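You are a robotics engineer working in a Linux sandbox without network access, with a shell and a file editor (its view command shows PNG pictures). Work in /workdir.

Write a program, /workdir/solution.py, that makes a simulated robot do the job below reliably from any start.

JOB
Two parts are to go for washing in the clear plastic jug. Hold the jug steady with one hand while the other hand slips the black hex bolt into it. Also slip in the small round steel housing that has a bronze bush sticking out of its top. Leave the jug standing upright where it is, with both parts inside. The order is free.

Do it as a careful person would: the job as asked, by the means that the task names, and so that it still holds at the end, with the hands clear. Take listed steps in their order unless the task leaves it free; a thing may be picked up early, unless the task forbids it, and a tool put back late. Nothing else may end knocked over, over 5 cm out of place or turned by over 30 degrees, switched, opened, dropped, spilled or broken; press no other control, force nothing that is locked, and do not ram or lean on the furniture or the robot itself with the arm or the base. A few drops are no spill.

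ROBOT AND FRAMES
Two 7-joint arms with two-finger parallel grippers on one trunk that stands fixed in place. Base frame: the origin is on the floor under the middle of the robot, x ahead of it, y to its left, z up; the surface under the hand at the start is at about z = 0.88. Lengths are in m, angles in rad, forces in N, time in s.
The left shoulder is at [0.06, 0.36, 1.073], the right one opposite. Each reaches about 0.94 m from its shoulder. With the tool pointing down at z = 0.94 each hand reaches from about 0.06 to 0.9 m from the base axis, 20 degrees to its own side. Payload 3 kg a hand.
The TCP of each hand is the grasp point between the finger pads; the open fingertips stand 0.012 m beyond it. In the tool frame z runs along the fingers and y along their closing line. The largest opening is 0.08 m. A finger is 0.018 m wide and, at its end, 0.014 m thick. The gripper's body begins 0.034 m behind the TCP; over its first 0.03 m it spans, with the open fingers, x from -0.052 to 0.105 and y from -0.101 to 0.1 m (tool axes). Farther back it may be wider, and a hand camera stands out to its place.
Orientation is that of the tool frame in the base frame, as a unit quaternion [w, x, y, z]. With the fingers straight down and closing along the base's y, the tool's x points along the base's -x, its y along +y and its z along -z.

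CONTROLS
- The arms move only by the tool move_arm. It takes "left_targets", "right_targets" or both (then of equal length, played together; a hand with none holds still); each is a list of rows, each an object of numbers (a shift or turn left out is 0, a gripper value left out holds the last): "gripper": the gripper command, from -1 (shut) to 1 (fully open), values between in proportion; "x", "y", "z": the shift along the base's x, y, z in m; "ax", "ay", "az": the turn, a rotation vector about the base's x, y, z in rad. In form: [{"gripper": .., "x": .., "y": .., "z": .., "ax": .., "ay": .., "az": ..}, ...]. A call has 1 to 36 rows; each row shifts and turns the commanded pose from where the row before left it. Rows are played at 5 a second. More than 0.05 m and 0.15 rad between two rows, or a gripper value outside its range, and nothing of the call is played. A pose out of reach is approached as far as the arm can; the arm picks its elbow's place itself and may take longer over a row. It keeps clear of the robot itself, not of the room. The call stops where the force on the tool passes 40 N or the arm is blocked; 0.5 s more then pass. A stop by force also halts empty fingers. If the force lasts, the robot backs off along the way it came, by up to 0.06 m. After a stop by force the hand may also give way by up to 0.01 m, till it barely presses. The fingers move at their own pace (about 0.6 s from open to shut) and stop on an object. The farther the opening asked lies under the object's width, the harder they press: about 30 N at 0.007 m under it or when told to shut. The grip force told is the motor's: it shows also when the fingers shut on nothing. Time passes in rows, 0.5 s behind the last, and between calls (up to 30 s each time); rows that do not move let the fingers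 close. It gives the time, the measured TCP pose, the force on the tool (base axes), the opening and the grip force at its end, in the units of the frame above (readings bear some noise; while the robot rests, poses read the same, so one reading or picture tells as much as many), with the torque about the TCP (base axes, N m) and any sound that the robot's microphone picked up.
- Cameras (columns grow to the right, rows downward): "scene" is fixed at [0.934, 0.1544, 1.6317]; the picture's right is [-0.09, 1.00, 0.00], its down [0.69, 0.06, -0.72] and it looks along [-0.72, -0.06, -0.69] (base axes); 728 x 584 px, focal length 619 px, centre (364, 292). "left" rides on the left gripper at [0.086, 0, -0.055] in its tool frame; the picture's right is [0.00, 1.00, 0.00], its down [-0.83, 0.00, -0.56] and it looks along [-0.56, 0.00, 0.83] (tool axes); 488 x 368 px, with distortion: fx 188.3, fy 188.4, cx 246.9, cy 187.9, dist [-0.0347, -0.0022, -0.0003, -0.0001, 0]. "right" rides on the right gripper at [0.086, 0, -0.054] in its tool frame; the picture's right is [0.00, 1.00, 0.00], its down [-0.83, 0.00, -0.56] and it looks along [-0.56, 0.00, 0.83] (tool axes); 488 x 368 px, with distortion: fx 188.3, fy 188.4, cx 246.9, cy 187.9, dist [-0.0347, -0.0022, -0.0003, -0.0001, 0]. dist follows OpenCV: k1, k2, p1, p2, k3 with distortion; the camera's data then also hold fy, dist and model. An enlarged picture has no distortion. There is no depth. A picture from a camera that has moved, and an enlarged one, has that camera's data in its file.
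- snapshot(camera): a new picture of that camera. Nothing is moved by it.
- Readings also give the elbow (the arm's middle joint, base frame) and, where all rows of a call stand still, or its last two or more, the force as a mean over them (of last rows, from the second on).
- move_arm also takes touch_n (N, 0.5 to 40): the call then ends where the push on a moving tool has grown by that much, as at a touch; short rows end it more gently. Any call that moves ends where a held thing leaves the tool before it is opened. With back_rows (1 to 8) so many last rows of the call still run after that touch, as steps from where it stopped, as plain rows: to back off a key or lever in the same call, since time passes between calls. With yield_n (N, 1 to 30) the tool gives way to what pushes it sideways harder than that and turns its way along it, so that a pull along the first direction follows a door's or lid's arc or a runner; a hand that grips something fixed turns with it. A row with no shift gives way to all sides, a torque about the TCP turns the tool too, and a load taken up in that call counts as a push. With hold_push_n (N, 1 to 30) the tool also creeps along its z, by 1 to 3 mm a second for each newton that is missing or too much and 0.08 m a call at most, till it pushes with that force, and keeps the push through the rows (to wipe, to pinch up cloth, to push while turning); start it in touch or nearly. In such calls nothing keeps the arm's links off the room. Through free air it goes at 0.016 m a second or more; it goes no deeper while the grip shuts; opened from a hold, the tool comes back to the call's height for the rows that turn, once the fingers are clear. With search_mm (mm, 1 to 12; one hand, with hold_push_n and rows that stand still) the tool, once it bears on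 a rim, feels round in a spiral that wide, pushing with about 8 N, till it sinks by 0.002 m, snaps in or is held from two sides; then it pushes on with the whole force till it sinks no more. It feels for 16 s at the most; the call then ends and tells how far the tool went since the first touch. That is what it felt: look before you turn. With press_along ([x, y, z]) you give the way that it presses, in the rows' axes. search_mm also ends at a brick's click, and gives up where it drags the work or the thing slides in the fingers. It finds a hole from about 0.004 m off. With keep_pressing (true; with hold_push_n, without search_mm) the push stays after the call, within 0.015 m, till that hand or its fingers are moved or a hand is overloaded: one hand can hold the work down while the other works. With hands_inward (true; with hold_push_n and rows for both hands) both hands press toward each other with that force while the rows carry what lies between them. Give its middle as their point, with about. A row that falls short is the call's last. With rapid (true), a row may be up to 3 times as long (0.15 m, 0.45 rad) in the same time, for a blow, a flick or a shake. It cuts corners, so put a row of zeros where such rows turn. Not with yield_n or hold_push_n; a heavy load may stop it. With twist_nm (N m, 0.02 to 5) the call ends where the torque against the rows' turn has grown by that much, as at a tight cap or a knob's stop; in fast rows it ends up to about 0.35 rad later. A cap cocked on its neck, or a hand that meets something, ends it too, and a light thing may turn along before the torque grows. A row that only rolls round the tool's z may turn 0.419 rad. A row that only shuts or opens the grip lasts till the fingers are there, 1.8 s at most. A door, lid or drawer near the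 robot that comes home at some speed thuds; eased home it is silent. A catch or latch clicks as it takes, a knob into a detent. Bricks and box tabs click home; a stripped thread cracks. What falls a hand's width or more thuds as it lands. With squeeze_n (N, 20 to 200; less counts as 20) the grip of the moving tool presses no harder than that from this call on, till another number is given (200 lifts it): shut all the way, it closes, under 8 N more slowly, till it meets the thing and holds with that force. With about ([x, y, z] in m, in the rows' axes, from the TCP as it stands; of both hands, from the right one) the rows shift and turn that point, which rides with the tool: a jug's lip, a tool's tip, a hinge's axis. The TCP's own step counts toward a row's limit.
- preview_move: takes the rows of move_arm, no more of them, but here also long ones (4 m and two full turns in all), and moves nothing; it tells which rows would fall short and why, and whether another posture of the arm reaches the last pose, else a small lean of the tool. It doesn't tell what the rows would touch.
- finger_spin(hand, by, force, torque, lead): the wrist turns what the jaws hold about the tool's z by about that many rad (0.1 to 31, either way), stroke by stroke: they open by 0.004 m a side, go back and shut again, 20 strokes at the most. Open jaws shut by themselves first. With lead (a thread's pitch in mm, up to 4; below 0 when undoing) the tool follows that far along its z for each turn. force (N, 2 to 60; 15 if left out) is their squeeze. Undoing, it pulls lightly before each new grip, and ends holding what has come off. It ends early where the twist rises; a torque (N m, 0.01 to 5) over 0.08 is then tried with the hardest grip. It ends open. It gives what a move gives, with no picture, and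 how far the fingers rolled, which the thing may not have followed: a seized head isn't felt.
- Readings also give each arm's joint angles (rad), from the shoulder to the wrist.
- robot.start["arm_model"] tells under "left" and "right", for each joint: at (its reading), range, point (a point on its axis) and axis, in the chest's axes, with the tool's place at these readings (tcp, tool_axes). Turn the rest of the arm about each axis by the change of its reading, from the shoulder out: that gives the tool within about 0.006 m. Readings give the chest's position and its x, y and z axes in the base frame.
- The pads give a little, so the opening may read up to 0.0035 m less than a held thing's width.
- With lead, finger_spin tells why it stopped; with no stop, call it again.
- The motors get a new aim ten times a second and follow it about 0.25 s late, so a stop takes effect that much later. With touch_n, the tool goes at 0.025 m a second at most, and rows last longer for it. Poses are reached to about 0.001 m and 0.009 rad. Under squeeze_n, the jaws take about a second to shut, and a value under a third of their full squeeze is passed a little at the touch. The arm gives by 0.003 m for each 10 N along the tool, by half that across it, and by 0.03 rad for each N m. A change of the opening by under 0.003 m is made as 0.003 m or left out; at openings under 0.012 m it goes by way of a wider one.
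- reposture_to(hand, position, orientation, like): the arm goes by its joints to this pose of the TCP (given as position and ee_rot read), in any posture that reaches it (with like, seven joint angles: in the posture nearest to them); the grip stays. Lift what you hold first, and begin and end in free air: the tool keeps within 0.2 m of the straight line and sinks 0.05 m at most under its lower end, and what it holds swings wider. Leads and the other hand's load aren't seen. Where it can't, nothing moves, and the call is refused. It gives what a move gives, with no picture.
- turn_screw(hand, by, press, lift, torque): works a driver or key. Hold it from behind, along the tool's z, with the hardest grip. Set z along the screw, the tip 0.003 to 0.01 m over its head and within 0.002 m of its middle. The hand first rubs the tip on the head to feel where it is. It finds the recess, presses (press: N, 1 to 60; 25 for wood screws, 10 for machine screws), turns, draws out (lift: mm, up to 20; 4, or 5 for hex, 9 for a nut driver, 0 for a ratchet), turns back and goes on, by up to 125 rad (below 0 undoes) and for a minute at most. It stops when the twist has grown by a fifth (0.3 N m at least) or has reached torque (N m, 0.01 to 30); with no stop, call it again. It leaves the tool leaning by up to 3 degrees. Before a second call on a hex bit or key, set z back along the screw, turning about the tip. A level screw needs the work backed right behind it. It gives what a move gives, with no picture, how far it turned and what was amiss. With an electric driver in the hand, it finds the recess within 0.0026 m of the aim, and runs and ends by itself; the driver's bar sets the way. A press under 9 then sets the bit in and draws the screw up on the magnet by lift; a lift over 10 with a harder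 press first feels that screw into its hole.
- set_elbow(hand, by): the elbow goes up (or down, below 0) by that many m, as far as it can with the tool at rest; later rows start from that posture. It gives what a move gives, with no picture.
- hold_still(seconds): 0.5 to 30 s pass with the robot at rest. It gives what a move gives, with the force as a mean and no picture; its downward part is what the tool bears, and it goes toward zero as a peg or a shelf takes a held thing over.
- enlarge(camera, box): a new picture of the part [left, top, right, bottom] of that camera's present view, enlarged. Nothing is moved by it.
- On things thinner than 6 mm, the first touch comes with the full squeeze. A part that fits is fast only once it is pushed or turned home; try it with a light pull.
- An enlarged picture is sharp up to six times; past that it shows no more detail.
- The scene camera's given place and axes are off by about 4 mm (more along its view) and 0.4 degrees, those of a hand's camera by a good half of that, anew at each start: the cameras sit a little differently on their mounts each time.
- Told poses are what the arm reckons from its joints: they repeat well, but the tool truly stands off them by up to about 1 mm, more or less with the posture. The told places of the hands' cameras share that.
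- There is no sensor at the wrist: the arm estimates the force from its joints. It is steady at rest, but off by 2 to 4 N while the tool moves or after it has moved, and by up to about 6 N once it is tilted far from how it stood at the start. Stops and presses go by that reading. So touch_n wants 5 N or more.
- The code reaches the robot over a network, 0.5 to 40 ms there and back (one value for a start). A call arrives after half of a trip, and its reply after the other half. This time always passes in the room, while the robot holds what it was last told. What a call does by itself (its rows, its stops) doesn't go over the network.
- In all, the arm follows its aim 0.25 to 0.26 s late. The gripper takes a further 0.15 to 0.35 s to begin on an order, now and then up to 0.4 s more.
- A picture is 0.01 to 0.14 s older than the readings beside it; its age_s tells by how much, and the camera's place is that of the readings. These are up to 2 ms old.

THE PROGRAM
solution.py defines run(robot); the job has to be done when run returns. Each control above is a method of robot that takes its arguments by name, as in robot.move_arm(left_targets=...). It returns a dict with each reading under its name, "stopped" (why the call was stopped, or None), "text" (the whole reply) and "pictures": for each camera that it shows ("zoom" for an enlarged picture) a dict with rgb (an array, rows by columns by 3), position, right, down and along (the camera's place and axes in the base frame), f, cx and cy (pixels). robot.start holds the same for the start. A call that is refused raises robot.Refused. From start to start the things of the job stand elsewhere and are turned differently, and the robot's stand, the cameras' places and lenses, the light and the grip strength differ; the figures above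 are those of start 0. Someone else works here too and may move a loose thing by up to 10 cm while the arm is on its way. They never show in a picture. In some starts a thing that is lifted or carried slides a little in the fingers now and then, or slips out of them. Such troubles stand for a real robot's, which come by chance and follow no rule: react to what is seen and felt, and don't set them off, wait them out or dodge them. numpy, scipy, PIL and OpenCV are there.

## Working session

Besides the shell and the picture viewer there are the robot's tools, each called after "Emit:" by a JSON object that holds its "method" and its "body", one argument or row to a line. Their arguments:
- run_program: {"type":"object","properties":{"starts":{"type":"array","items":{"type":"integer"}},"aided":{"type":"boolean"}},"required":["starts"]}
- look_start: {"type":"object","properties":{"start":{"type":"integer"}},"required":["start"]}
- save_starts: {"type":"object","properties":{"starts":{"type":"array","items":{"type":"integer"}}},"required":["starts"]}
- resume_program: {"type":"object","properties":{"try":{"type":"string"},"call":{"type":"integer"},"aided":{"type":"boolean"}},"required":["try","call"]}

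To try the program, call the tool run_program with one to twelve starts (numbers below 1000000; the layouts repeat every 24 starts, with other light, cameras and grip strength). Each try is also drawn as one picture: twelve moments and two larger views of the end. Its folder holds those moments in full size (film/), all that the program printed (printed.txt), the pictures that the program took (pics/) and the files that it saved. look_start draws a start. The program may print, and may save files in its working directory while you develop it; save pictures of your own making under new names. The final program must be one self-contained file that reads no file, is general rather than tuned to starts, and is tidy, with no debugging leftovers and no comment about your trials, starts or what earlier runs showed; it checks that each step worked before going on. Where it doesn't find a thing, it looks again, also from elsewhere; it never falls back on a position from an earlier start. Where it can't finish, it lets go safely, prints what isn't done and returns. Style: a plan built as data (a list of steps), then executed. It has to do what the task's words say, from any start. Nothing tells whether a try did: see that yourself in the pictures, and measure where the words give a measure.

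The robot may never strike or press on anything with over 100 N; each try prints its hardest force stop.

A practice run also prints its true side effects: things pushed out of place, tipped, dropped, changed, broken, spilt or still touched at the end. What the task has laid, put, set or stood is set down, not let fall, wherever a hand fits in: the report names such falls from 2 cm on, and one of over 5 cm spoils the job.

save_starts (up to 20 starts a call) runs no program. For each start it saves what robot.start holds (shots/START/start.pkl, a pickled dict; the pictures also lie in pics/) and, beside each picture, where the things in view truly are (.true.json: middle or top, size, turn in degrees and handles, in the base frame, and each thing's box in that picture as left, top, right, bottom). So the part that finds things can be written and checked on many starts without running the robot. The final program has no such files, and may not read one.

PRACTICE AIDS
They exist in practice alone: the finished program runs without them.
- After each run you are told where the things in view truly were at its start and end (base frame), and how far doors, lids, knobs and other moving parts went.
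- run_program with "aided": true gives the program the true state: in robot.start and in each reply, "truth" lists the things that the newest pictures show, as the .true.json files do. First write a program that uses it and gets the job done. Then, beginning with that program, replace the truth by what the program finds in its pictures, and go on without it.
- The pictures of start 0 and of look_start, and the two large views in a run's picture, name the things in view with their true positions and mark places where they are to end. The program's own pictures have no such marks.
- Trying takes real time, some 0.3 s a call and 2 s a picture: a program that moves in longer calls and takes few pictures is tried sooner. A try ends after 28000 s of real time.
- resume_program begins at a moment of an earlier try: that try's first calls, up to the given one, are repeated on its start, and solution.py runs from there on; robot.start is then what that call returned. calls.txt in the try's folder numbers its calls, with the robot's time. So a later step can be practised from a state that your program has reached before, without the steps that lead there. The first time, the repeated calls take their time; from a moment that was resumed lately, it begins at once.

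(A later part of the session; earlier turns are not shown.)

```bash
cd /workdir; sed -n 1,235p src/plan.py
```

```text
# ---------------------------------------------------------------- choosing grips

TILTS = np.radians([0, 15, -15, 30, -30, 42, -42, 54, -54])
YAWS = np.radians(np.arange(0, 360, 15))
DOWN = tool_frame(-UP, np.array([0.0, 1.0, 0.0]))
HALF_TURN = np.diag([-1.0, -1.0, 1.0])
LOOSEN = 0.01
LEAN = 0.8
EARLY_COST = {"housing": 4.0, "bolt": 2.0}


class Moves(Table):
    """A table of straight approaches, one to a row.

    pos, rot: the tool's end pose; back: from there to where the approach begins; width: of what is gripped;
    opening: of the fingers around it; load: pose (4 x 4) of the carried part in the tool frame; cost: lower is better.
    """

    def __len__(self):
        return np.size(self.cost)

    def first(self, count):
        return [self[i] for i in range(min(count, len(self)))]

    def costing(self, extra):
        """The rows that stay usable with this extra cost, cheapest first."""
        cost = self.cost + extra
        order = np.argsort(cost)[:np.isfinite(cost).sum()]
        return Moves(**{**vars(self), "cost": cost})[order]

    def following(self, old, new):
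        """The same approaches after their thing has gone from old to new."""
        R = new.rot @ old.rot.T
        return Moves(**{**vars(self), "pos": (self.pos - old.pos) @ R.T + new.pos, "rot": R @ self.rot, "back": self.back @ R.T})

    def track(self, count):
        return self.pos[:, None] + np.linspace(0, 1, count)[:, None] * self.back[:, None]


def tightness(gap, least, ample):
    """Cost of a gap: nothing from ample on, 1 at least, unusable under that."""
    return np.where(gap >= least, (np.maximum(ample - gap, 0) / (ample - least)) ** 2, np.inf)


def tip_drop(rot):
    """How far the fingertips' lowest corner lies under the TCP."""
    return -0.012 * rot[2, 2] + 0.009 * abs(rot[2, 0]) + 0.02 * abs(rot[2, 1])


def headroom(balls, radius, bench=None):
    """Least height of each set of balls over whatever may stand on the bench. Where a map shows bare bench, less will do."""
    height = balls[..., 2] - radius - BENCH
    room = height - CLUTTER_HEIGHT
    if bench:
        room = np.maximum(room + 0.02, np.minimum(height + 0.018, bench.clearance(balls) - radius + 0.03))
    aside = np.minimum(np.abs(balls[..., 1]) + radius - WORK_HALF_WIDTH, balls[..., 0] + radius - NEAR_CORNER[0])
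    return np.minimum(room, np.maximum(height - TALL_HEIGHT, -aside)).min(-1)


def joint_distance(a, b):
    return np.linalg.norm((a - b) * np.array([2, 2, 1.5, 1.5, 1, 1, 0.5]), axis=-1)


def self_gap(arm, balls):
    """Gap between the wrist or hand and the same arm's column and shoulder."""
    near, far = np.flatnonzero(arm.link <= 2)[:-1], arm.link >= 5
    distance = np.linalg.norm(balls[..., near, None, :] - balls[..., None, far, :], axis=-1)
    return (distance - arm.radius[near, None] - arm.radius[far]).min((-1, -2))


def jug_gap(jug, balls, radius):
    """Gap between each set of balls and the jug, which may stand anywhere as long as it has not been found."""
    if jug is None:
        return (balls[..., 2] - radius - BENCH - JUG_HEIGHT).min(-1)
    x, y, z = np.moveaxis((balls - jug.pos) @ jug.rot, -1, 0)
    above = np.maximum(z - JUG_HEIGHT, 0)
    body = np.hypot(x, y) - RIM_RADIUS - 0.002
    slab = np.hypot(np.maximum(np.abs(x - 0.015) - 0.087, 0), np.maximum(np.abs(y) - 0.013, 0))
    return (np.hypot(np.maximum(np.minimum(body, slab), 0), above) - radius).min(-1)


def easiest_postures(arm, jug, pos, rot):
    """For each tool pose a row of the seven joint angles that suit it best and, last, their cost."""
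    q = arm.postures(pos, rot)
    strain = arm.strain(q)
    order = np.argsort(strain, 1)[:, :6]
    q, strain = np.take_along_axis(q, order[:, :, None], 1), np.take_along_axis(strain, order, 1)
    balls = arm.balls(np.nan_to_num(q))
    links, radius = balls[:, :, 5:arm.arm_balls], arm.radius[5:arm.arm_balls]
    strain += tightness(headroom(links, radius), -0.015, 0.02) + tightness(jug_gap(jug, links, radius), 0.005, 0.03)
    strain += tightness(self_gap(arm, balls), 0.01, 0.04)
    return np.column_stack([q[np.arange(len(q)), strain.argmin(1)], strain.min(1)])


def fitted(arm, moves, jug):
    """The moves that this arm can make, each with its postures at the end (q) and at the beginning (q_back).

    Moves like those in which the arm has had a mishap cost more.
    """
    if len(moves):
        for pos, rot in arm.mishaps:
            unlike = ((moves.pos - pos) ** 2).sum(1) / 0.025 ** 2 + ((moves.rot - rot) ** 2).sum((1, 2)) / 0.6 ** 2
            moves = moves.costing(2 * np.exp(-unlike))
        rows = in_batches(partial(easiest_postures, arm, jug), moves.pos, moves.rot)
        moves = Moves(**vars(moves), q=rows[:, :7]).costing(rows[:, 7])
    if not len(moves):
        return moves
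    moves.q_back, met = arm.follow(moves.pos + moves.back, moves.rot, moves.q, 8)
    moves.balls = arm.balls(np.stack([moves.q, (moves.q + moves.q_back) / 2, moves.q_back], 1))
    swing = np.abs(moves.q_back - moves.q).max(1)
    return moves.costing(np.where(met & (swing < 0.9), 0.3 * arm.strain(moves.q_back) + swing ** 2, np.inf))


def holds(jug):
    """Ways to hold the jug: by the handle's bar, by its top, or by the rim with the hand leaning clear of the mouth."""
    rows = []

    def add(pos, rot, width, cost):
        opening = width + 0.03
        for flip in (np.eye(3), HALF_TURN):
            rows.append(dict(pos=pos, rot=rot @ flip, back=-0.06 * rot[:, 2], width=width, opening=opening, cost=cost))

    x, y = np.eye(3)[:2]
    for pitch, skew in product(np.radians([30, 45, 60, 75]), np.radians([0, 14, -14, 27, -27])):
        add(np.array([0.0955, 0, 0.112]), turn(UP, skew) @ turn(y, pitch) @ DOWN, HANDLE_WIDTH, 4 * skew ** 2)
    for pitch, roll in product(np.radians([0, 15, 30]), np.radians([0, 14, -14, 25, -25])):
        add(np.array([0.084, 0, 0.133]), turn(x, roll) @ turn(y, pitch) @ DOWN, HANDLE_WIDTH, 0.3 + 5 * roll ** 2)
    for side, lean in product((1, -1), np.radians([48, 58, 66])):
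        rot = turn(y, 0.12) @ turn(x, -side * lean) @ tool_frame(-UP, x)
        pos = np.array([RIM_RADIUS + 0.0008, side * SPOUT_FLANK_OFFSET, JUG_HEIGHT + tip_drop(rot) - 0.0098])
        around = turn(UP, side * (np.pi - SPOUT_FLANK_ANGLE))
        add(around @ pos, around @ rot, WALL_THICKNESS, 2.5)
    moves = Moves.of(rows).following(Thing("jug", np.zeros(3), np.eye(3)), jug)
    body = hand_boxes(0)[BODY]
    return moves.costing(0.3 * tightness(box_gap(moves.pos, moves.rot, body, jug.shell()), 0.002, 0.006)
                         + 0.5 * tightness(lowest(moves.pos, moves.rot, body) - BENCH - CLUTTER_HEIGHT, 0.003, 0.02))


def stands(part):
    """Whether this is the housing on its flange or on its head."""
    return part.kind == "housing" and abs(part.rot[2, 2]) > 0.9


def housing_grips(part):
    """Grips as (place, orientation, width, cost, group): across the boss, across the flange, or from face to face."""
    y, axis = np.eye(3)[1], part.rot[:, 2]
    (flange, _, step), (boss, _, shoulder), _ = HOUSING_STACK
    if stands(part):
        for (group, tilt), yaw in product(enumerate(TILTS), YAWS):
            rot = turn(UP, yaw) @ turn(y, tilt) @ DOWN
            if axis[2] > 0:
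                yield part.pos + UP * (step + 0.003 + tip_drop(rot)), rot, 2 * boss, 0.8 * tilt ** 2, group
            else:
                yield part.place(UP * step / 2) - 0.003 * rot[:, 2], rot, 2 * flange, 0.8 * tilt ** 2, group
        return
    square = turn(UP, np.arctan2(axis[1], axis[0])) @ turn(y, -np.arcsin(axis[2])) @ DOWN
    for flip in (np.eye(3), HALF_TURN):
        for tilt, roll in product((0, 0.15, -0.15), (0, 0.2, -0.2, 0.4, -0.4)):
            rot = turn(axis, roll) @ square @ turn(y, tilt) @ flip
            yield part.place(UP * (0.022 + 0.01 * abs(tilt))) - 0.004 * rot[:, 2], rot, 2 * boss, 20 * tilt ** 2 + 4 * roll ** 2, 0
        for roll in TILTS:
            rot = turn(axis, roll) @ square @ turn(UP, np.pi / 2) @ flip
            yield part.place(UP * shoulder / 2) - 0.0255 * rot[:, 2], rot, shoulder, 1.5 + roll ** 2, 1
        for tilt, roll in product(TILTS, (0, 0.25, -0.25)):
            rot = turn(axis, roll) @ square @ turn(y, tilt) @ flip
            yield part.place(UP * step / 2) - 0.006 * rot[:, 2], rot, 2 * flange, 3 + tilt ** 2 + 8 * roll ** 2, 2


def bolt_grips(part):
    """Grips across the shank, as for the housing; the fingers turn the bolt square to them as they shut."""
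    x, y = np.eye(3)[:2]
    bearing, skews = np.arctan2(part.rot[1, 2], part.rot[0, 2]), (0, 0.25, -0.25, 0.6, -0.6)
    for station, tilt, skew, roll, end in product((0.001, -0.009), TILTS[:5], skews, (0, 0.15, -0.15), (0, np.pi)):
        rot = turn(UP, bearing + end + skew) @ turn(x, roll) @ turn(y, tilt) @ DOWN
        place = part.place(UP * station) * (1 - UP) + UP * (BENCH + 0.0022 + tip_drop(rot))
        yield place, rot, 2 * BOLT_STACK[0][0], 2 * tilt ** 2 + 8 * skew ** 2 + 50 * roll ** 2 + 30 * abs(station), 0


def picks(part, obstacles, bench):
    """Ways to take a part off the bench, with the fingers clear of the obstacles and, if they can be, of other things."""
    rows = []
    for pos, rot, width, cost, group in housing_grips(part) if part.kind == "housing" else bolt_grips(part):
        skew = np.arcsin(np.sign(part.rot[:, 2] @ rot[:, 0]) * unit(rot[:, 1] * (1 - UP)) @ part.rot[:, 2]) if part.kind == "bolt" else 0
        load = np.eye(4)
        load[:3, :3], load[:3, 3] = rot.T @ turn(UP, skew) @ part.rot, rot.T @ (part.pos - pos)
        if rot[2, 2] < -0.5:
            rows.append(dict(pos=pos, rot=rot, back=0.1 * rot[:, 2] / rot[2, 2], width=width,
                             opening=min(width + 0.03, 0.08), cost=cost, group=group, load=load))
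    table, tables = Moves.of(rows), []
    for opening in np.unique(table.opening):
        moves, boxes = table[table.opening == opening], hand_boxes(opening)
        gap = box_gap(moves.track(5), moves.rot[:, None], boxes, obstacles).min(1)
        cost = 2 * tightness(gap, 0.005, 0.02) + tightness(lowest(moves.pos, moves.rot, boxes[BODY]) - BENCH, 0.022, 0.045)
        cost += np.where(lowest(moves.pos, moves.rot, boxes) > BENCH + 0.001, 0, np.inf)
        if part.kind == "housing":
            fingers = boxes[5:].mean(1) @ inverse(moves.rot) + moves.pos[:, None]
            cost += np.clip(1 - bench.clearance(fingers) / 0.018, 0, 1).sum(1)
        tables.append(moves.costing(cost))
    return Moves.joined(tables).costing(0)


def carried(kind, load):
    return SHELLS[kind] @ inverse(load[..., :3, :3]) + load[..., None, :3, 3]


def box_points(boxes, spacing):
    """Points along the edges of boxes."""
    points = []
    for low, high in boxes:
        steps = [np.linspace(a, b, int((b - a) / spacing) + 2) for a, b in zip(low, high)]
        grid = np.stack(np.meshgrid(*steps), -1).reshape(-1, 3)
        points.append(grid[(np.isclose(grid, low) | np.isclose(grid, high)).sum(1) >= 2])
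    return np.vstack(points)


def drops(jug, kind, pick, tilts):
    """Ways to lower the part, gripped as in pick, into the jug's mouth as deep as the gripper's body allows."""
    rows = []
    part = carried(kind, pick.load)
    middle = (part.min(0) + part.max(0)) / 2
    for tilt, yaw, (entry, slant) in product(tilts, YAWS, ((0, 0), (0.012, 0), (0.013, 0.4))):
        rot = turn(UP, yaw) @ turn(np.eye(3)[1], tilt) @ DOWN
        aside = heading(yaw) * (1 if tilt > 0 else -1)
        way = UP + slant * aside
        bottom = (part @ rot[2]).min()
        for height in (-0.028, -0.018, -0.007, 0.002, 0.012, 0.022):
            depth = -(height + bottom)
            if depth > 0.011:
                pos = jug.pos + UP * (JUG_HEIGHT + height) + aside * (entry - slant * depth) - (rot @ middle) * (1 - UP)
                rows.append(dict(pos=pos, rot=rot, back=way * (depth + 0.045), cost=22 * (height + 0.028) + 10 * entry,
                                 group=pick.group, load=pick.load, opening=min(pick.width + LOOSEN, 0.08)))
    moves = Moves.of(rows)
    boxes = hand_boxes(moves.opening[0])
```

```bash
cd /workdir; cat src/see.py
```

```text
# ---------------------------------------------------------------- seeing

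EDGE, DARK, AROUND, BRONZE, BORE = range(5)
SLANTS = 12


def project(camera, points):
    """Pixels (..., 2) and depths of points of the base frame."""
    local = (points - camera["position"]) @ np.column_stack([camera["right"], camera["down"], camera["along"]])
    depth = local[..., 2]
    flat = local[..., :2] / np.maximum(depth, 0.01)[..., None]
    if camera.get("dist") is not None:
        square = np.minimum((flat * flat).sum(-1, keepdims=True), 4)
        flat = flat * (1 + camera["dist"][0] * square + camera["dist"][1] * square ** 2)
    return flat * (camera["f"], camera.get("fy", camera["f"])) + (camera["cx"], camera["cy"]), depth


def marks(centre, along, cue=EDGE, weight=1.0, radius=0.0, side=1.0, slope=0.0, spread=np.zeros(3)):
    """Places on a model that show a cue. With a radius they lie on one side of a tube's silhouette, as seen by the camera."""
    count = len(centre)
    vectors = dict(centre=centre, along=unit(along), spread=spread)
    numbers = dict(weight=weight, radius=radius, side=side, slope=slope)
    return Table(cue=np.full(count, cue), **{name: np.broadcast_to(v, (count, 3)) for name, v in vectors.items()},
                 **{name: np.broadcast_to(v, count)[:, None] for name, v in numbers.items()})


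def circle_marks(radius, z, count, cue=EDGE, weight=1.0):
    points = ring(radius, z, count)
    return marks(points, np.roll(points, -1, 0) - np.roll(points, 1, 0), cue, weight)


def tube_marks(centre, along, radius, **options):
    return Table.joined([marks(centre, along, radius=radius, side=side, **options) for side in (1, -1)])


def wall_marks(radius, low, high, count, slope=0.0, **options):
    z = low + (np.arange(count) + 0.5) * (high - low) / count
    return tube_marks(np.outer(z, UP), UP, radius + slope * z, slope=slope, **options)


def jug_marks():
    handle = np.insert(polyline(HANDLE_LINE, 22), 1, 0, axis=1)
    return Table.joined([
        circle_marks(rim_radius(np.linspace(0, 2 * np.pi, 64, endpoint=False)), JUG_HEIGHT, 64),
        circle_marks(FOOT_RADIUS - 0.0025, JUG_FLOOR, 32, weight=0.8),
        wall_marks(FOOT_RADIUS, 0, JUG_HEIGHT, 16, slope=(RIM_RADIUS - FOOT_RADIUS) / JUG_HEIGHT),
        tube_marks(handle, np.gradient(handle, axis=0), 0.0045, spread=np.array([0, HANDLE_WIDTH / 2 - 0.0045, 0]))])


def housing_marks():
    (flange, _, step), (boss, _, shoulder), (bush, _, top) = HOUSING_STACK
    return Table.joined([
        circle_marks(flange, 0, 28), circle_marks(flange, step, 28), circle_marks(boss, shoulder, 24),
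        circle_marks(bush, top, 14), circle_marks(bush, 0, 14, weight=0.5),
        wall_marks(flange, 0, step, 1), wall_marks(boss, step, shoulder, 3), wall_marks(bush, shoulder, top, 3),
        circle_marks(0.0295, step, 12, DARK), circle_marks(0.023, 0, 12, DARK), circle_marks(flange, step / 2, 12, DARK),
        circle_marks(flange + 0.007, step / 2, 14, AROUND),
        circle_marks(bush, (shoulder + top) / 2, 10, BRONZE), circle_marks(bush - 0.001, top, 8, BRONZE),
        circle_marks(0.003, top, 4, BORE), circle_marks(0.003, 0, 4, BORE)])


def bolt_marks():
    (shank, tip, neck), (head, _, end) = BOLT_STACK
    return Table.joined([
        wall_marks(shank, tip, neck, 12), wall_marks(head, neck, end, 2),
        circle_marks(shank, tip, 10, weight=0.8), circle_marks(head, neck, 12, weight=0.5), circle_marks(head, end, 12),
        *[circle_marks(shank, z, 5, DARK) for z in np.linspace(tip + 0.003, neck - 0.003, 8)],
        circle_marks(head, (neck + end) / 2, 8, DARK), circle_marks(shank, end, 4, DARK),
        wall_marks(shank + 0.004, tip, neck - 0.004, 5, cue=AROUND), wall_marks(head + 0.004, neck, end, 1, cue=AROUND),
        circle_marks(shank, tip - 0.005, 6, AROUND, 1.5), circle_marks(head, end + 0.006, 6, AROUND, 1.5)])


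MARKS = {"jug": jug_marks(), "housing": housing_marks(), "bolt": bolt_marks()}
STACKS = {"jug": (), "housing": HOUSING_STACK, "bolt": BOLT_STACK}


def trace(table, stack, eye):
    """Where the marks lie in the model's frame for each place (n, 3) of the eye, and how much each counts from there."""
    sight = eye[:, None] - table.centre
    height = (sight * table.along).sum(-1, keepdims=True)
    toward = sight - height * table.along
    distance = np.linalg.norm(toward, axis=-1, keepdims=True) + 1e-9
    across = np.cross(table.along, toward) * table.side / distance
    lean = np.minimum((table.radius + table.slope * height) / distance, 1)
    points = table.centre + table.radius * (across * np.sqrt(np.maximum(1 - lean ** 2, 0)) + toward * lean / distance)
    points += table.spread * np.sign((across * table.spread).sum(-1, keepdims=True))
    weight = (table.weight * (lean < 1) * distance / np.hypot(distance, height))[..., 0]
    (x, y, z), (dx, dy, dz) = np.moveaxis(points, -1, 0), np.moveaxis(sight + 1e-9, -1, 0)
    nearest = -(x * dx + y * dy) / (dx * dx + dy * dy)
    for radius, low, high in stack:
        a, b = (low + 0.0003 - z) / dz, (high - 0.0003 - z) / dz
        first, last = np.maximum(np.minimum(a, b), 0), np.maximum(a, b)
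        t = np.clip(nearest, first, last)
        weight *= (last <= 0) | (np.hypot(x + t * dx, y + t * dy) > radius - 0.0005)
    return points, weight


def edge_filters(angle):
    """Kernels that answer to a step and to a thin line whose normal lies at this angle."""
    y, x = np.mgrid[-12:13, -12:13]
    across, along = x * np.cos(angle) + y * np.sin(angle), (y * np.cos(angle) - x * np.sin(angle)) / 4
    bell = np.exp(-(across ** 2 + along ** 2) / 2)
    kernels = [bell * (shape - (bell * shape).sum() / bell.sum()) for shape in (across, across ** 2)]
    return [(kernel / np.linalg.norm(kernel)).astype(np.float32) for kernel in kernels]


EDGE_FILTERS = [edge_filters(angle) for angle in np.arange(SLANTS) * np.pi / SLANTS]


def unhidden(picture, clouds):
    """A mask of the picture without its border and without the hulls of these clouds of points."""
    mask = np.pad(np.ones(np.subtract(picture["rgb"].shape[:2], 2), np.uint8), 1)
    for points in clouds:
        pixels, depth = project(picture, points)
        if np.mean(depth > 0.015) > 0.9:
            cv2.fillConvexPoly(mask, cv2.convexHull(np.clip(pixels[depth > 0.015], -9999, 9999).astype(np.int32)), 0)
    return mask


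class View:
    """A picture prepared for matching: brightness, edges by their slant, bronze colour, and where the robot hides it."""

    def __init__(self, picture, hidden=()):
        self.camera = picture
        colour = np.log(cv2.GaussianBlur(picture["rgb"].astype(np.float32), (0, 0), 0.7) + 10)
        self.bright = colour.mean(-1)
        self.dim = cv2.morphologyEx(self.bright, cv2.MORPH_OPEN, np.ones((3, 3), np.uint8))
        self.tint = colour - self.bright[..., None]
        self.tint -= np.median(self.tint, (0, 1))
        red, green, blue = np.moveaxis(self.tint, -1, 0)
        self.bronze = np.clip(np.minimum((red - blue - 0.25) / 0.3, (green - blue - 0.35 * (red - green)) / 0.1), 0, 1) * (red - green > 0.1)
        energy = np.array([sum(cv2.filter2D(self.bright, -1, kernel) ** 2 for kernel in pair) for pair in EDGE_FILTERS])
        level = energy.mean(0)
        self.edges = np.maximum(energy - level, 0) / (energy + 1.5 * np.median(level))
        self.clear = unhidden(picture, hidden)
        self.spread_edges = {}

    def cells(self, points):
        """Rows and columns of points; those outside the picture come to lie on its border, which is never clear."""
        pixels, depth = project(self.camera, points)
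        pixels = np.clip(pixels * (depth > 0.02)[..., None], 0, np.array(self.clear.shape[::-1]) - 1).astype(np.intp)
        return pixels[..., 1], pixels[..., 0]

    def pixels_per_metre(self, points):
        return self.camera["f"] / max(np.median(project(self.camera, points)[1]), 0.1)

    def edges_within(self, reach):
        """For each slant, how well the best edge within that many pixels fits it, less what fits the opposite slant."""
        if reach not in self.spread_edges:
            disc = cv2.getStructuringElement(cv2.MORPH_ELLIPSE, (2 * reach + 1,) * 2)
            best = np.array([cv2.dilate(edge, disc) for edge in self.edges])
            self.spread_edges[reach] = best - 0.5 * np.roll(best, SLANTS // 2, 0)
        return self.spread_edges[reach]

    def score(self, kind, pos, rot, slack, table=None):
        """How well the picture bears out each pose (pos: n x 3, rot: n x 3 x 3), to within slack."""
        table = table or MARKS[kind]
        points, weight = trace(table, STACKS[kind], apply(inverse(rot), self.camera["position"] - pos))
        points = points @ inverse(rot) + pos[:, None]
        rows, columns = self.cells(points)
        seen = weight * self.clear[rows, columns]

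        def mean(cue, values, doubt=0.0):
            share = seen * (table.cue == cue)
            return (share * values).sum(1) / (share.sum(1) + doubt + 1e-6)

        step = project(self.camera, points + 0.002 * table.along @ inverse(rot))[0] - project(self.camera, points)[0]
        slant = np.rint((np.arctan2(step[..., 1], step[..., 0]) / np.pi + 0.5) * SLANTS).astype(int) % SLANTS
        edges = self.edges_within(int(slack * self.pixels_per_metre(pos) + 0.4))[slant, rows, columns]
        score = mean(EDGE, edges, 0.3 * ((weight - seen) * (table.cue == EDGE)).sum(1))
        if kind == "jug":
            return score
        bright, dim = self.bright[rows, columns], self.dim[rows, columns]
        dark = np.clip((mean(AROUND, bright)[:, None] - dim - 0.15) / 0.45, 0, 1)
        light = np.clip((bright - mean(DARK, dim)[:, None] - 0.15) / 0.45, 0, 1)
        contrast = mean(DARK, dark, 0.5) * mean(AROUND, light, 0.5)
        if kind == "bolt":
            return 0.6 * score + 0.4 * contrast
        return 0.75 * score + 0.15 * contrast + 0.25 * mean(BRONZE, self.bronze[rows, columns], 3.0) + 0.05 * mean(BORE, dark, 0.5)

    def crowding(self, place):
        """The share of the bench around a place that is hidden or looks unlike the rest of it."""
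        cells = self.cells(place * (1 - UP) + np.vstack([ring(radius, BENCH, 24) for radius in (0.03, 0.04)]))
        bright, tint = self.bright[cells], self.tint[cells]
        even = (np.abs(bright - np.median(bright)) < 1.1) & (np.linalg.norm(tint - np.median(tint, 0), axis=1) < 0.06)
        return 1 - np.mean(even * self.clear[cells])


def resting(kind, slope):
    """Height of a part's origin and its orientation as it rests on the bench with its axis at this slope, pointing along x."""
    rot = turn(np.eye(3)[1], np.pi / 2 - slope)
    return -min(z * np.sin(slope) - r * np.cos(slope) for r, *ends in STACKS[kind] for z in ends), rot


def attitudes(kind):
    """The ways a thing can rest: offset of its origin from the bench point under its middle, orientation, and whether its turn shows."""
    if kind == "jug":
        return Table.of([dict(offset=np.zeros(3), rot=turn(UP, yaw), turns=True) for yaw in np.radians(np.arange(0, 360, 7.5))])
    ways = [(0.07, yaw) for yaw in YAWS] if kind == "bolt" else [(-0.408, yaw) for yaw in YAWS] + [(np.pi / 2, 0), (-np.pi / 2, 0)]
    rows = []
    for slope, yaw in ways:
        height, rot = resting(kind, slope)
        rot = turn(UP, yaw) @ rot
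        rows.append(dict(offset=UP * height - MIDDLES[kind] * rot[:, 2] * (1 - UP), rot=rot, turns=abs(slope) < 1))
    return Table.of(rows)


CENTRES = {"jug": 0.08, "housing": 0.018, "bolt": 0.008}
ATTITUDES = {kind: attitudes(kind) for kind in MARKS}
GRID = {"jug": 0.006, "housing": 0.005, "bolt": 0.004}
JUG_BODY = Table.joined([circle_marks(RIM_RADIUS, JUG_HEIGHT, 28), circle_marks(FOOT_RADIUS, JUG_FLOOR, 12),
                         wall_marks(FOOT_RADIUS, 0, JUG_HEIGHT, 5, slope=(RIM_RADIUS - FOOT_RADIUS) / JUG_HEIGHT)])


def promising(view, kind, grid):
    """The points of a bench grid that are worth trying: under a round outline for the jug, at a patch that stands out for a part."""
    places, cells = grid.reshape(-1, 3), view.cells(grid + UP * CENTRES[kind])
    clear = view.clear[cells].ravel() > 0
    if kind == "jug" and clear.any():
        places = places[clear]
        merit = in_batches(lambda p: view.score(kind, p, np.tile(np.eye(3), (len(p), 1, 1)), 0.7 * GRID[kind], JUG_BODY), places)
        return places[np.argsort(-merit)[:max(len(places) // 150, 30)]]
    if clear.sum() < 400:
        return places[clear]
    size = int((0.12 if kind == "housing" else 0.04) * view.pixels_per_metre(places[clear])) | 1
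    dent = cv2.medianBlur((40 * view.bright).astype(np.uint8), size) / 40 - view.dim
    odd = np.minimum(np.abs(dent), 0.6) + 3 * view.bronze * (cv2.dilate(dent, np.ones((5, 5))) > 0.3) if kind == "housing" else np.clip(dent - 0.15, 0, 0.7)
    odd = cv2.blur(odd * view.clear, (3, 3))[cells]
    spread = 4 if kind == "housing" else 1.5
    merit = np.where(clear, (cv2.GaussianBlur(odd, (0, 0), spread) - cv2.GaussianBlur(odd, (0, 0), 2.5 * spread)).ravel(), -np.inf)
    peaks = places[leaders(places, merit, 0.035, 6 + clear.sum() // 1500)]
    places = places[merit > 0]
    return places[np.linalg.norm(places[:, None] - peaks, axis=-1).min(1) < 0.024]


def polish(view, kind, pos, rot, turns):
    """The best pose near a rough one, with its score.

    It may slide a little along the line of sight, as the camera's place is not exact.
    A dark strip counts less as a bolt where it does not lie on bare bench.
    """
    level, sight = pos[2], unit(pos - view.camera["position"])
    for step in GRID[kind] * np.array([0.5, 0.5, 0.25, 0.25, 0.1]):
        spin = turn(UP, np.array([0, -1, 1, -2, 2]) * step / {"jug": 0.07, "housing": 0.025, "bolt": 0.02}[kind] if turns else np.zeros(1))
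        shifts = step * np.array(list(product((0, -1, 1), repeat=3))) @ np.array([(1, 0, 0), (0, 1, 0), 2 * sight])
        poses, rots = np.repeat(pos + shifts, len(spin), 0), np.tile(spin @ rot, (len(shifts), 1, 1))
        scores = view.score(kind, poses, rots, 0.6 * step) - 500 * (poses[:, 2] - level) ** 2
        pos, rot = poses[scores.argmax()], rots[scores.argmax()]
    doubt = 0.3 * np.clip(view.crowding(pos) - 0.1, 0, 0.5) if kind == "bolt" else 0
    return scores.max() - doubt, Thing(kind, pos, rot)


def matches(view, kind, low, high):
    """The best poses of a thing that rests between two corners (x, y) of the bench, as (score, thing)."""
    axes = [np.arange(a, b, GRID[kind]) for a, b in zip(low, high)]
    places = promising(view, kind, np.stack(np.meshgrid(*axes, BENCH), -1)[:, :, 0])
    if not len(places):
        return []
    ways = ATTITUDES[kind]
    ways, places = ways[np.tile(np.arange(len(ways.rot)), len(places))], np.repeat(places, len(ways.rot), 0)
    pos = places + ways.offset
    scores = in_batches(lambda p, r: view.score(kind, p, r, 0.7 * GRID[kind]), pos, ways.rot)
    pointing = ways.rot[:, :, 0 if kind == "jug" else 2]
    chosen = {i for apart in (0.02, 0.008) for i in leaders(np.column_stack([places, 0.025 * pointing]), scores, apart, 8)}
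    return [polish(view, kind, pos[i], ways.rot[i], ways.turns[i]) for i in chosen]


def best_match(view, kind, pos, reach, expected=None):
    """The best match near a place as (score, thing), with the thing set on the bench; (0, None) if there is none.

    Of two that fit about as well, it is the one that is like the expected pose.
    """
    found = matches(view, kind, pos[:2] - reach, pos[:2] + reach) if view else []
    if not found:
        return 0, None
    score, thing = max(found, key=lambda match: match[0] + (0.03 if expected and alike(match[1], expected, 0.015) else 0))
    thing.pos[2] = BENCH + (resting(kind, np.arcsin(np.clip(thing.rot[2, 2], -1, 1)))[0] if STACKS[kind] else 0)
    return score, thing


def alike(a, b, tolerance):
    """Whether two poses of a thing are much the same; the bolt's ends may be mistaken for each other."""
    cosine = a.rot[:, 0] @ b.rot[:, 0] if a.kind == "jug" else a.rot[:, 2] @ b.rot[:, 2]
    return np.linalg.norm(a.pos - b.pos) < tolerance and (abs(cosine) if a.kind == "bolt" else cosine) > 0.98


def filled(before, after, jug):
    """Whether something has come into the lower part of the jug between two views from one place."""
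    if not (before and after):
        return False
    points = jug.place(np.vstack([ring(r, z, int(4 + 2000 * r)) for r in np.arange(0.002, 0.046, 0.003) for z in (0.01, 0.025, 0.04)]))
    a, b = before.cells(points), after.cells(points)
    change = (after.bright[b] - before.bright[a])[before.clear[a] * after.clear[b] > 0]
    return len(change) > 200 and np.mean(np.abs(change - np.median(change)) > 0.3) > 0.01


class Bench:
    """A map of the bench top: how far each place is from the things that lie on it, and from its near edge."""

    CELL = 0.005

    def __init__(self, views, things):
        xs, ys = (np.arange(a, b, self.CELL) for a, b in zip(NEAR_CORNER, FAR_CORNER))
        grid = np.stack(np.meshgrid(xs, ys, BENCH, indexing="ij"), -1)[:, :, 0]
        known = [thing for thing in things if thing.kind != "bolt"]
        uneven = np.fmax.reduce([self.unevenness(view, grid, known) for view in views])
        unseen, uneven = np.isnan(uneven), np.nan_to_num(uneven, nan=2.0)
        share = np.clip((cv2.dilate(uneven, np.ones((3, 1))) - 0.5) / 0.4, 0, 1)[:, np.abs(ys) < 0.35].mean(1)
        line = share - np.maximum(np.roll(share, -5), np.roll(share, -9))
        self.edge = xs[(line > 0.4) & (xs < min(thing.pos[0] for thing in things) - 0.015)].max(initial=xs[0])
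        apart = np.min([np.linalg.norm((grid - thing.pos)[..., :2], axis=-1) for thing in known], 0)
        taken = (uneven > 1) & (apart > np.where(unseen, 0.11, 0.05)) & (xs > self.edge + 0.01)[:, None]
        taken = cv2.medianBlur(taken.astype(np.uint8), 3)
        roomy = cv2.morphologyEx(1 - taken, cv2.MORPH_OPEN, cv2.getStructuringElement(cv2.MORPH_ELLIPSE, (9, 9)))
        patches = cv2.connectedComponents(roomy)[1]
        free = np.isin(patches, patches[apart < 0.02]) & (roomy > 0)
        self.room = self.CELL * cv2.distanceTransform(np.pad(free, 1, constant_values=((1, 0), (0, 0))).astype(np.uint8), cv2.DIST_L2, 5)

    @staticmethod
    def unevenness(view, grid, known):
        """How much each place differs from bare bench by sharp detail or by colour, 1 being the limit; NaN where it is not seen well."""
        sight, cells = grid - view.camera["position"], view.cells(grid)
        distance = np.linalg.norm(sight, axis=-1)
        clear = cv2.erode(view.clear * unhidden(view.camera, [thing.shell() for thing in known]), np.ones((7, 7), np.uint8))
        seen = (clear[cells] > 0) & (distance < 0.0042 * view.camera["f"]) & (-sight[..., 2] > 0.45 * distance)
        if seen.sum() < 500:
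            return np.full(seen.shape, np.nan)
        detail = cv2.GaussianBlur(np.abs(view.bright - cv2.GaussianBlur(view.bright, (0, 0), 1.5)), (0, 0), 1.0)[cells]
        tint = cv2.GaussianBlur(view.tint, (0, 0), 1.5)[cells]
        colour = np.linalg.norm(tint - np.median(tint[seen], 0), axis=-1)
        return np.where(seen, np.maximum(detail / (0.018 + 1.5 * np.median(detail[seen])), colour / 0.2), np.nan)

    def clearance(self, points):
        cells = np.clip(np.rint((points[..., :2] - NEAR_CORNER) / self.CELL) + 1, 0, np.array(self.room.shape) - 1).astype(np.intp)
        return self.room[cells[..., 0], cells[..., 1]]
```

```bash
cd /workdir; cat src/rig.py; cat src/dev_stage.py src/dev_truth.py src/dev_log.py offl.py
```

```text
# ---------------------------------------------------------------- the robot's controls

class Setback(Exception):
    """A step did not pass its check."""


class Rig:
    """The robot with its latest readings, and its elementary moves."""

    def __init__(self, robot):
        self.robot, self.readings = robot, dict(robot.start)
        self.arms = {hand: Arm(robot.start, hand) for hand in HANDS}
        self.first_poses = {hand: self.pose(hand) for hand in HANDS}

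    def call(self, control, **arguments):
        try:
            reply = getattr(self.robot, control)(**arguments)
        except self.robot.Refused as refusal:
            raise Setback(f"{control} was refused: {refusal}") from refusal
        self.readings.update(reply)
        return reply

    def pose(self, hand):
        return np.array(self.readings[f"{hand}_position"], float), from_quat(self.readings[f"{hand}_ee_rot"])

    def posture(self, hand):
        return np.array(self.readings[f"{hand}_joint angles"], float)

    def width(self, hand):
        return self.readings[f"{hand}_gripper_width"]

    def grips(self, hand, width):
        """Whether the fingers press on something of this width."""
        return max(width - 0.005, 0.0012) < self.width(hand) < width + 0.007 and self.readings[f"{hand}_grip_force"] > 6

    def is_at(self, hand, pos, rot, tolerance):
        here, turned = self.pose(hand)
        return np.linalg.norm(here - pos) < tolerance and np.linalg.norm(twist(turned, rot)) < 0.05

    def wait(self, seconds):
        self.call("hold_still", seconds=seconds)

    def fingers(self, hand, opening, **options):
        rows = [{"gripper": float(np.clip(opening / 0.04 - 1, -1, 1))}, {}, {}]
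        self.call("move_arm", **{f"{hand}_targets": rows}, **options)

    def straight(self, hand, pos, rot, **options):
        """Moves the tool along a straight line; tells whether it arrived."""
        here, turned = self.pose(hand)
        shift, spin = pos - here, twist(turned, rot)
        count = int(min(max(np.linalg.norm(shift) / 0.015, np.linalg.norm(spin) / 0.1), 35)) + 1
        row = dict(zip(("x", "y", "z", "ax", "ay", "az"), (np.r_[shift, spin] / count).tolist()))
        self.call("move_arm", **{f"{hand}_targets": [dict(row) for _ in range(count)]}, **options)
        return self.is_at(hand, pos, rot, 0.004)

    def swing(self, hand, q, pos, rot):
        """Moves the arm by its joints, or along a straight line where that is refused; tells whether it arrived."""
        try:
            self.call("reposture_to", hand=hand, position=pos.tolist(), orientation=to_quat(rot), like=q.tolist())
        except Setback:
            self.straight(hand, pos, rot)
        return self.is_at(hand, pos, rot, 0.01)

    def camera(self, name):
        """The data of a camera as it stands now."""
        data = dict(self.robot.start["pictures"][name])
        if name in HANDS:
            (first_pos, first_rot), (pos, rot) = self.first_poses[name], self.pose(name)
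            R = rot @ first_rot.T
            data.update({axis: R @ data[axis] for axis in ("right", "down", "along")}, position=pos + R @ (data["position"] - first_pos))
        return data

    def picture(self, name, target=None, radius=None):
        """A camera's whole picture, or an enlarged one of the ball around the target (None if that is out of view)."""
        if target is None:
            return self.call("snapshot", camera=name)["pictures"][name]
        camera = self.camera(name)
        size = np.array(camera["rgb"].shape[1::-1])
        middle, depth = project(camera, target)
        if depth < 0.05 or np.any(middle < 0) or np.any(middle > size):
            return None
        half = np.minimum(camera["f"] * radius / depth * size / size[1], size / 2)
        middle = np.clip(middle, half, size - half)
        return self.call("enlarge", camera=name, box=np.r_[middle - half, middle + half].astype(int).tolist())["pictures"]["zoom"]


# ---------------------------------------------------------------- finding things

CAMERAS = ("scene", *HANDS)
ZOOM_RADIUS = {"jug": 0.14, "housing": 0.08, "bolt": 0.08}
PART_GRAIN = 0.0008
BALL = unit([v for v in product((-1, 0, 1), repeat=3) if any(v)])

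# Scores of a match: from FAIR on it counts where something else bears it out, from SURE on by itself.
FAIR = {"jug": 0.36, "housing": 0.48, "bolt": 0.44}
SURE = {"jug": 0.52, "housing": 0.62, "bolt": 0.57}


class Eyes:
    """Looks through the robot's cameras. held tells what each hand has."""

    def __init__(self, rig, held):
        self.rig, self.held = rig, held
        self.refuted = []

    def robot_clouds(self, camera):
        """Clouds of points whose hulls cover the robot and its loads."""
        clouds = []
        for hand, arm in self.rig.arms.items():
            pos, rot = self.rig.pose(hand)
            balls = arm.balls(self.rig.posture(hand))[:arm.arm_balls - 3 * (camera == hand)]
            clouds += [centre + radius * BALL for centre, radius in zip(balls, arm.radius)]
            boxes = hand_boxes(self.rig.width(hand)) + np.array([[-0.003], [0.003]])
            clouds += [box_points([box], 0.02) @ rot.T + pos for box in (boxes[[0, 5, 6, 7, 8]] if camera == hand else boxes)]
            if hand in self.held and self.held[hand].kind != "jug":
                clouds.append(1.1 * carried(self.held[hand].kind, self.held[hand].move.load) @ rot.T + pos)
        return clouds

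    def overview(self):
        return {camera: View(self.rig.picture(camera), self.robot_clouds(camera)) for camera in CAMERAS}

    def close_up(self, camera, kind, pos):
        """An enlarged view of a thing's place, or None if that is out of the camera's sight."""
        target = pos * (1 - UP) + UP * (BENCH + CENTRES[kind])
        picture = self.rig.picture(camera, target, ZOOM_RADIUS[kind])
        if picture is None:
            return None
        scale = 1 if kind == "jug" else min(1, project(picture, target)[1] / picture["f"] / PART_GRAIN)
        picture = dict(picture, rgb=cv2.resize(picture["rgb"], None, fx=scale, fy=scale, interpolation=cv2.INTER_AREA),
                       **{name: scale * picture[name] for name in ("f", "cx", "cy")})
        return View(picture, self.robot_clouds(camera))

    def sighting(self, camera, kind, pos, expected=None):
        """The best match near a place in an enlarged picture, as (score, thing)."""
        return best_match(self.close_up(camera, kind, pos), kind, pos, 0.035, expected)

    def confirm(self, kind, pos, cameras):
        """How strongly enlarged pictures bear out a thing near this place (from 1 on it counts as found), and its pose."""
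        sightings = {camera: self.sighting(camera, kind, pos) for camera in cameras}
        sightings = {camera: match for camera, match in sightings.items() if match[0] > FAIR[kind]}
        if not sightings:
            return 0, None
        _, thing = sightings[max(sightings, key=lambda camera: sightings[camera][0] - 0.2 * (camera == "scene"))]
        strength = sum(0.4 + 0.6 * (score - FAIR[kind]) / (SURE[kind] - FAIR[kind])
                       for score, other in sightings.values() if np.linalg.norm(other.pos - thing.pos) < 0.025)
        return strength - 0.4 * sum(old.kind == kind and np.linalg.norm(old.pos - thing.pos) < 0.015 for old in self.refuted), thing

    def search(self, kind, views, needed=1.0):
        """The thing, if the views suggest it somewhere on the bench and enlarged pictures bear that out; else None."""
        found = list(filter(None, (matches(view, kind, NEAR_CORNER, FAR_CORNER) for view in views.values())))
        if not found:
            return None
        places = np.array([thing.pos for own in found for _, thing in own])
        support = sum(np.max([max(score - 0.3, 0) * (np.linalg.norm(places - thing.pos, axis=1) < 0.025) for score, thing in own], 0)
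                      for own in found)
        best = (needed, None)
        for place in places[leaders(places, support, 0.035, 4)]:
            cameras = [camera for camera, view in views.items() if view.clear[view.cells(place + UP * CENTRES[kind])]]
            best = max(best, self.confirm(kind, place, cameras), key=lambda verdict: verdict[0])
            if best[0] > 2.2:
                break
        return best[1]

    def look_again(self, hand, known):
        """The pose of a known thing as the hand's camera shows it from close by; None if no camera shows it near its place."""
        score, seen = self.sighting(hand, known.kind, known.pos, known)
        if score > SURE[known.kind] or (score > FAIR[known.kind] and alike(seen, known, 0.015)):
            return seen
        for camera in ("scene", OTHER[hand]):
            score, seen = self.sighting(camera, known.kind, known.pos, known)
            if score > SURE[known.kind] and alike(seen, known, 0.015):
                return known
        self.refuted.append(known)
        return None


def stage_once(job, target):
    """lay the housing over so that its axis has this z"""
    part, jug = job.things['housing'], job.things['jug']
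    hand = 'left' if part.pos[1] > jug.pos[1] else 'right'; arm = job.arms[hand]; y = np.eye(3)[1]
    P = fitted(arm, picks(part, np.vstack([jug.shell(), job.things['bolt'].shell()]), job.bench), jug)
    best = None
    for p in P.first(400):
        for d in np.radians(np.arange(-100, 101, 4)):
            R = p.rot @ turn(y, d)
            if abs(np.arccos(np.clip((R @ p.load[:3, 2])[2], -1, 1)) - target) > 0.08: continue
            pts = carried('housing', p.load) @ R.T; pos = np.r_[max(p.pos[0], job.bench.edge + 0.08), p.pos[1], BENCH + 0.003 - pts[:, 2].min()]
            if lowest(pos, R, hand_boxes(0.08)[BODY]) < BENCH + 0.015 or lowest(pos, R, hand_boxes(0.08)) < BENCH + 0.002: continue
            q = p.q; ok = True
            for k in (0.25, 0.5, 0.75, 1):
                q, met = arm.follow(pos + UP * 0.03, p.rot @ turn(y, d * k), q); ok &= bool(met)
            if ok and np.isfinite(arm.strain(q)) and job.airspace(hand).gap(q[None])[0] > -0.06 and jug_gap(jug, arm.balls(q), arm.radius) > 0.02:
                best = (p, pos, R); break
        if best: break
    if not best: builtins.print('no staging', target); return False
    p, pos, R = best
    job.stand_by(OTHER[hand], p); job.pick(hand, p, part)
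    job.rig.straight(hand, pos + UP * 0.03, R); job.rig.straight(hand, pos, R, touch_n=9); job.rig.fingers(hand, 0.08); del job.held[hand]
    job.rig.straight(hand, pos - 0.05 * R[:, 2] + 0.07 * UP, R); job.forget('housing'); job.stand_by(hand); job.find(['housing'])
    builtins.print('staged', job.things['housing'].pos.round(3), job.things['housing'].rot[:, 2].round(2))
    return True
_plan = Job.plan
def plan(self):
    LOG['job'] = self
    if len(self.things) == 3 and not LOG.get('staged'):
        LOG['staged'] = True
        if stage_once(self, 1.45) and FLIP(self): stage_once(self, 2.95)
    return _plan(self)
Job.plan = plan
FLIP = lambda job: int(job.things['jug'].pos[0] * 1e5) % 2 == 0


def true_thing(kind, truth):
    by = {t['name']: t for t in truth or []}
    t = by.get({'jug': 'measuring jug', 'housing': 'bush housing', 'bolt': 'hex bolt'}[kind])
    if t is None: return None
    c, a = np.array(t['centre']), np.radians(t['yaw'])
    if kind == 'jug': return Thing(kind, np.r_[(c - 0.015 * heading(a))[:2], BENCH], turn(UP, a))
    if kind == 'housing':
        if t['tilt'] < 20: return Thing(kind, c - 0.015 * UP, np.eye(3))
        b = [u for u in truth if u['name'].endswith('bronze bush') and np.linalg.norm(np.subtract(u['centre'], c)) < 0.03]
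        if not b: return None
        ax = -np.array(b[0]['axis']) if 'axis' in b[0] else np.subtract(b[0]['centre'], c)
        ax = unit(ax); return Thing(kind, c - 0.015 * ax, tool_frame(ax, UP))
    return Thing(kind, c, tool_frame(turn(UP, a - np.pi / 2) @ np.array([0.9976, 0, 0.07]), UP))


import pickle, time, builtins
LOG = dict(pics=[], truth={}, t0=time.time(), lines=[])
def note(*a): LOG['lines'].append(' '.join(map(str, a)))
def print(*a):
    note(*a)
    if 'is in the jug' not in a[0]: builtins.print(*[str(x).replace('Planning anew: ', '').replace('the ', '')[:70] for x in a])
_call = Rig.call
def logged_call(self, control, **a):
    try: r = _call(self, control, **a)
    except Setback as e: note('      REFUSED', e, {h: self.posture(h).tolist() for h in HANDS}, a if control == 'reposture_to' else ''); raise
    for t in r.get('truth') or []:
        old = LOG['truth'].get(t['name'])
        if t['name'] in ('measuring jug', 'bush housing', 'hex bolt'):
            if old is None or np.linalg.norm(np.subtract(old['centre'], t['centre'])) > 0.002 or abs(old['yaw'] - t['yaw']) > 2:
                if not (LOG['job'].hand_with(t['name'].split()[1]) and t['name'] != 'measuring jug' and control != 'enlarge'):
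                    note('      truth', t['name'], t['centre'], t['yaw'], t['tilt'], 'after', control)
                LOG['truth'][t['name']] = t
    LOG['n'] = LOG.get('n', 0) + 1
    if r.get('stopped') or 'heard' in r.get('text', ''): note('      !', control, 'call', LOG['n'], r.get('stopped'), 'heard' in r['text'] and r['text'][r['text'].index('heard'):][:40], {h: (self.readings[h + '_position'], self.width(h), self.readings[h + '_force']) for h in HANDS})
    for name, p in (r.get('pictures') or {}).items():
        if control in ('snapshot', 'enlarge'):
            LOG['pics'].append(dict(n=LOG['n'], name=name, camera=a.get('camera'), tag=LOG.get('tag'), data={k: v for k, v in p.items() if k != 'rgb'}, png=cv2.imencode('.png', np.ascontiguousarray(p['rgb']))[1], truth=r.get('truth'),
                q={h: self.posture(h) for h in HANDS}, width={h: self.width(h) for h in HANDS}, pose={h: self.pose(h) for h in HANDS}, held={h: (g.kind, vars(g.move)) for h, g in LOG['job'].held.items()},
                things={k: (t.pos, t.rot) for k, t in LOG['job'].things.items()}, delivered=set(LOG['job'].delivered)))
    return r
Rig.call = logged_call
def wrap(name):
    f = getattr(Job, name)
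    def g(self, *a, **k):
        LOG['job'] = self; t = time.process_time()
        note(f"[{self.rig.readings['t']:.0f}s c{LOG.get('n', 0)}] {name}", *[x for x in a if isinstance(x, (str, list))], *[f"pos{np.round(x.pos, 3)} z{np.round(x.rot[:, 2], 2)} w{getattr(x, 'width', 0):.3f} c{x.cost:.1f}" for x in a if isinstance(x, Moves)])
        r = f(self, *a, **k)
        if name == 'plan': note('    ', [s[0].__name__ for s in r], f'{time.process_time() - t:.1f}s cpu')
        if name in ('take',): note('     width', self.rig.width(a[0]), self.rig.readings[a[0] + '_grip_force'])
        return r
    g.__name__ = name
    setattr(Job, name, g)
for _n in ('plan', 'hold', 'pick', 'slip_in', 'take', 'look_over', 'stand_by', 'release', 'clear_hands', 'find', 'inspect'): wrap(_n)
_close_up, _best_match, _confirm, _filled = Eyes.close_up, best_match, Eyes.confirm, filled
def close_up(self, camera, kind, pos):
    LOG['tag'], LOG['cam'] = 'close ' + kind, camera
    return _close_up(self, camera, kind, pos)
def best_match(view, kind, pos, reach, *more):
    score, thing = _best_match(view, kind, pos, reach, *more)
    if thing:
        t = true_thing(kind, LOG['job'].rig.readings.get('truth')); ax = 0 if kind == 'jug' else 2
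        e = f"err {1000 * np.linalg.norm((t.pos - thing.pos)[:2]):.0f} {np.degrees(np.arccos(np.clip(t.rot[:, ax] @ thing.rot[:, ax], -1, 1))):.0f} off {1000 * np.linalg.norm((t.pos - pos)[:2]):.0f}" if t else 'err - - off -'
        note(f"      see {kind} {LOG['cam'] if reach > 0.03 else 'drop'} d{np.linalg.norm(view.camera['position'] - thing.pos):.2f} {score:.2f} {e} at {np.round(thing.pos, 3)} {np.round(thing.rot[:, ax], 2)} c{LOG['n']}")
    return score, thing
def confirm(self, kind, pos, cameras):
    r = _confirm(self, kind, pos, cameras); note(f'     confirm {kind} {r[0]:.2f}'); return r
def filled(*a):
    r = _filled(*a); note('     filled', r); return r
Eyes.close_up, Eyes.confirm = close_up, confirm
_run = run
def run(robot):
    try: _run(robot)
    finally:
        pickle.dump((LOG['pics'], {k: v for k, v in robot.start.items()}), open('log.pkl', 'wb'))
        open('log.txt', 'w').write('\n'.join(LOG['lines']) + '\n')
        builtins.print('cpu', round(time.process_time()), 'real', round(time.time() - LOG['t0']), 'MB', __import__('resource').getrusage(0).ru_maxrss >> 10, 'finished', LOG['job'].finished)
import pickle,time,json,sys
if 'View' not in globals(): exec(open('/workdir/lib.py').read())
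def true_things(th):
    o={}
    for t in th:
        if t['name']=='measuring jug':
            a=np.radians(t['yaw']); c=np.array(t['centre'])-0.015*heading(a); c[2]=BENCH; o['jug']=Thing('jug',c,turn(UP,a))
        if t['name']=='bush housing': o['housing']=Thing('housing',np.array(t['centre'])-0.015*UP,np.eye(3))
        if t['name']=='hex bolt':
            ax=turn(UP,np.radians(t['yaw']-90))@np.array([0.9976,0,0.07]); o['bolt']=Thing('bolt',np.array(t['centre']),tool_frame(ax,UP))
    return o
def load(s):
    st=pickle.load(open(f'/workdir/shots/{s}/start.pkl','rb')); th=[]
    for c in ['scene','left','right']: th+=json.load(open(f'/workdir/shots/{s}/pics/000_{c}.true.json'))['things']
    return st,true_things(th)
def describe(arms,T,res):
    if res is None: return 'NONE'
    hand,hold,er=res; j=T['jug']
    s=f"{hand} w{hold.width:.3f} c{hold.cost:.1f}"
    for e in er: s+=f" | {e.kind} g{e.pick.group} early{int(e.early)} c{e.cost:.1f} pc{e.pick.cost:.1f}"
    return s
def setup(s):
    st,T=load(s); return st,T,{h:Arm(st,h) for h in HANDS},Bench(start_views(st).values(),T.values())
def chosen(arms,T,bench): return choose(arms,T['jug'],[T['housing'],T['bolt']],bench,{})
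if __name__=='__main__':
    for s in map(int,sys.argv[1:]):
        st,T,arms,bench=setup(s); t=time.time()
        print(s,describe(arms,T,chosen(arms,T,bench)),f'{time.time()-t:.0f}s',flush=True)
```

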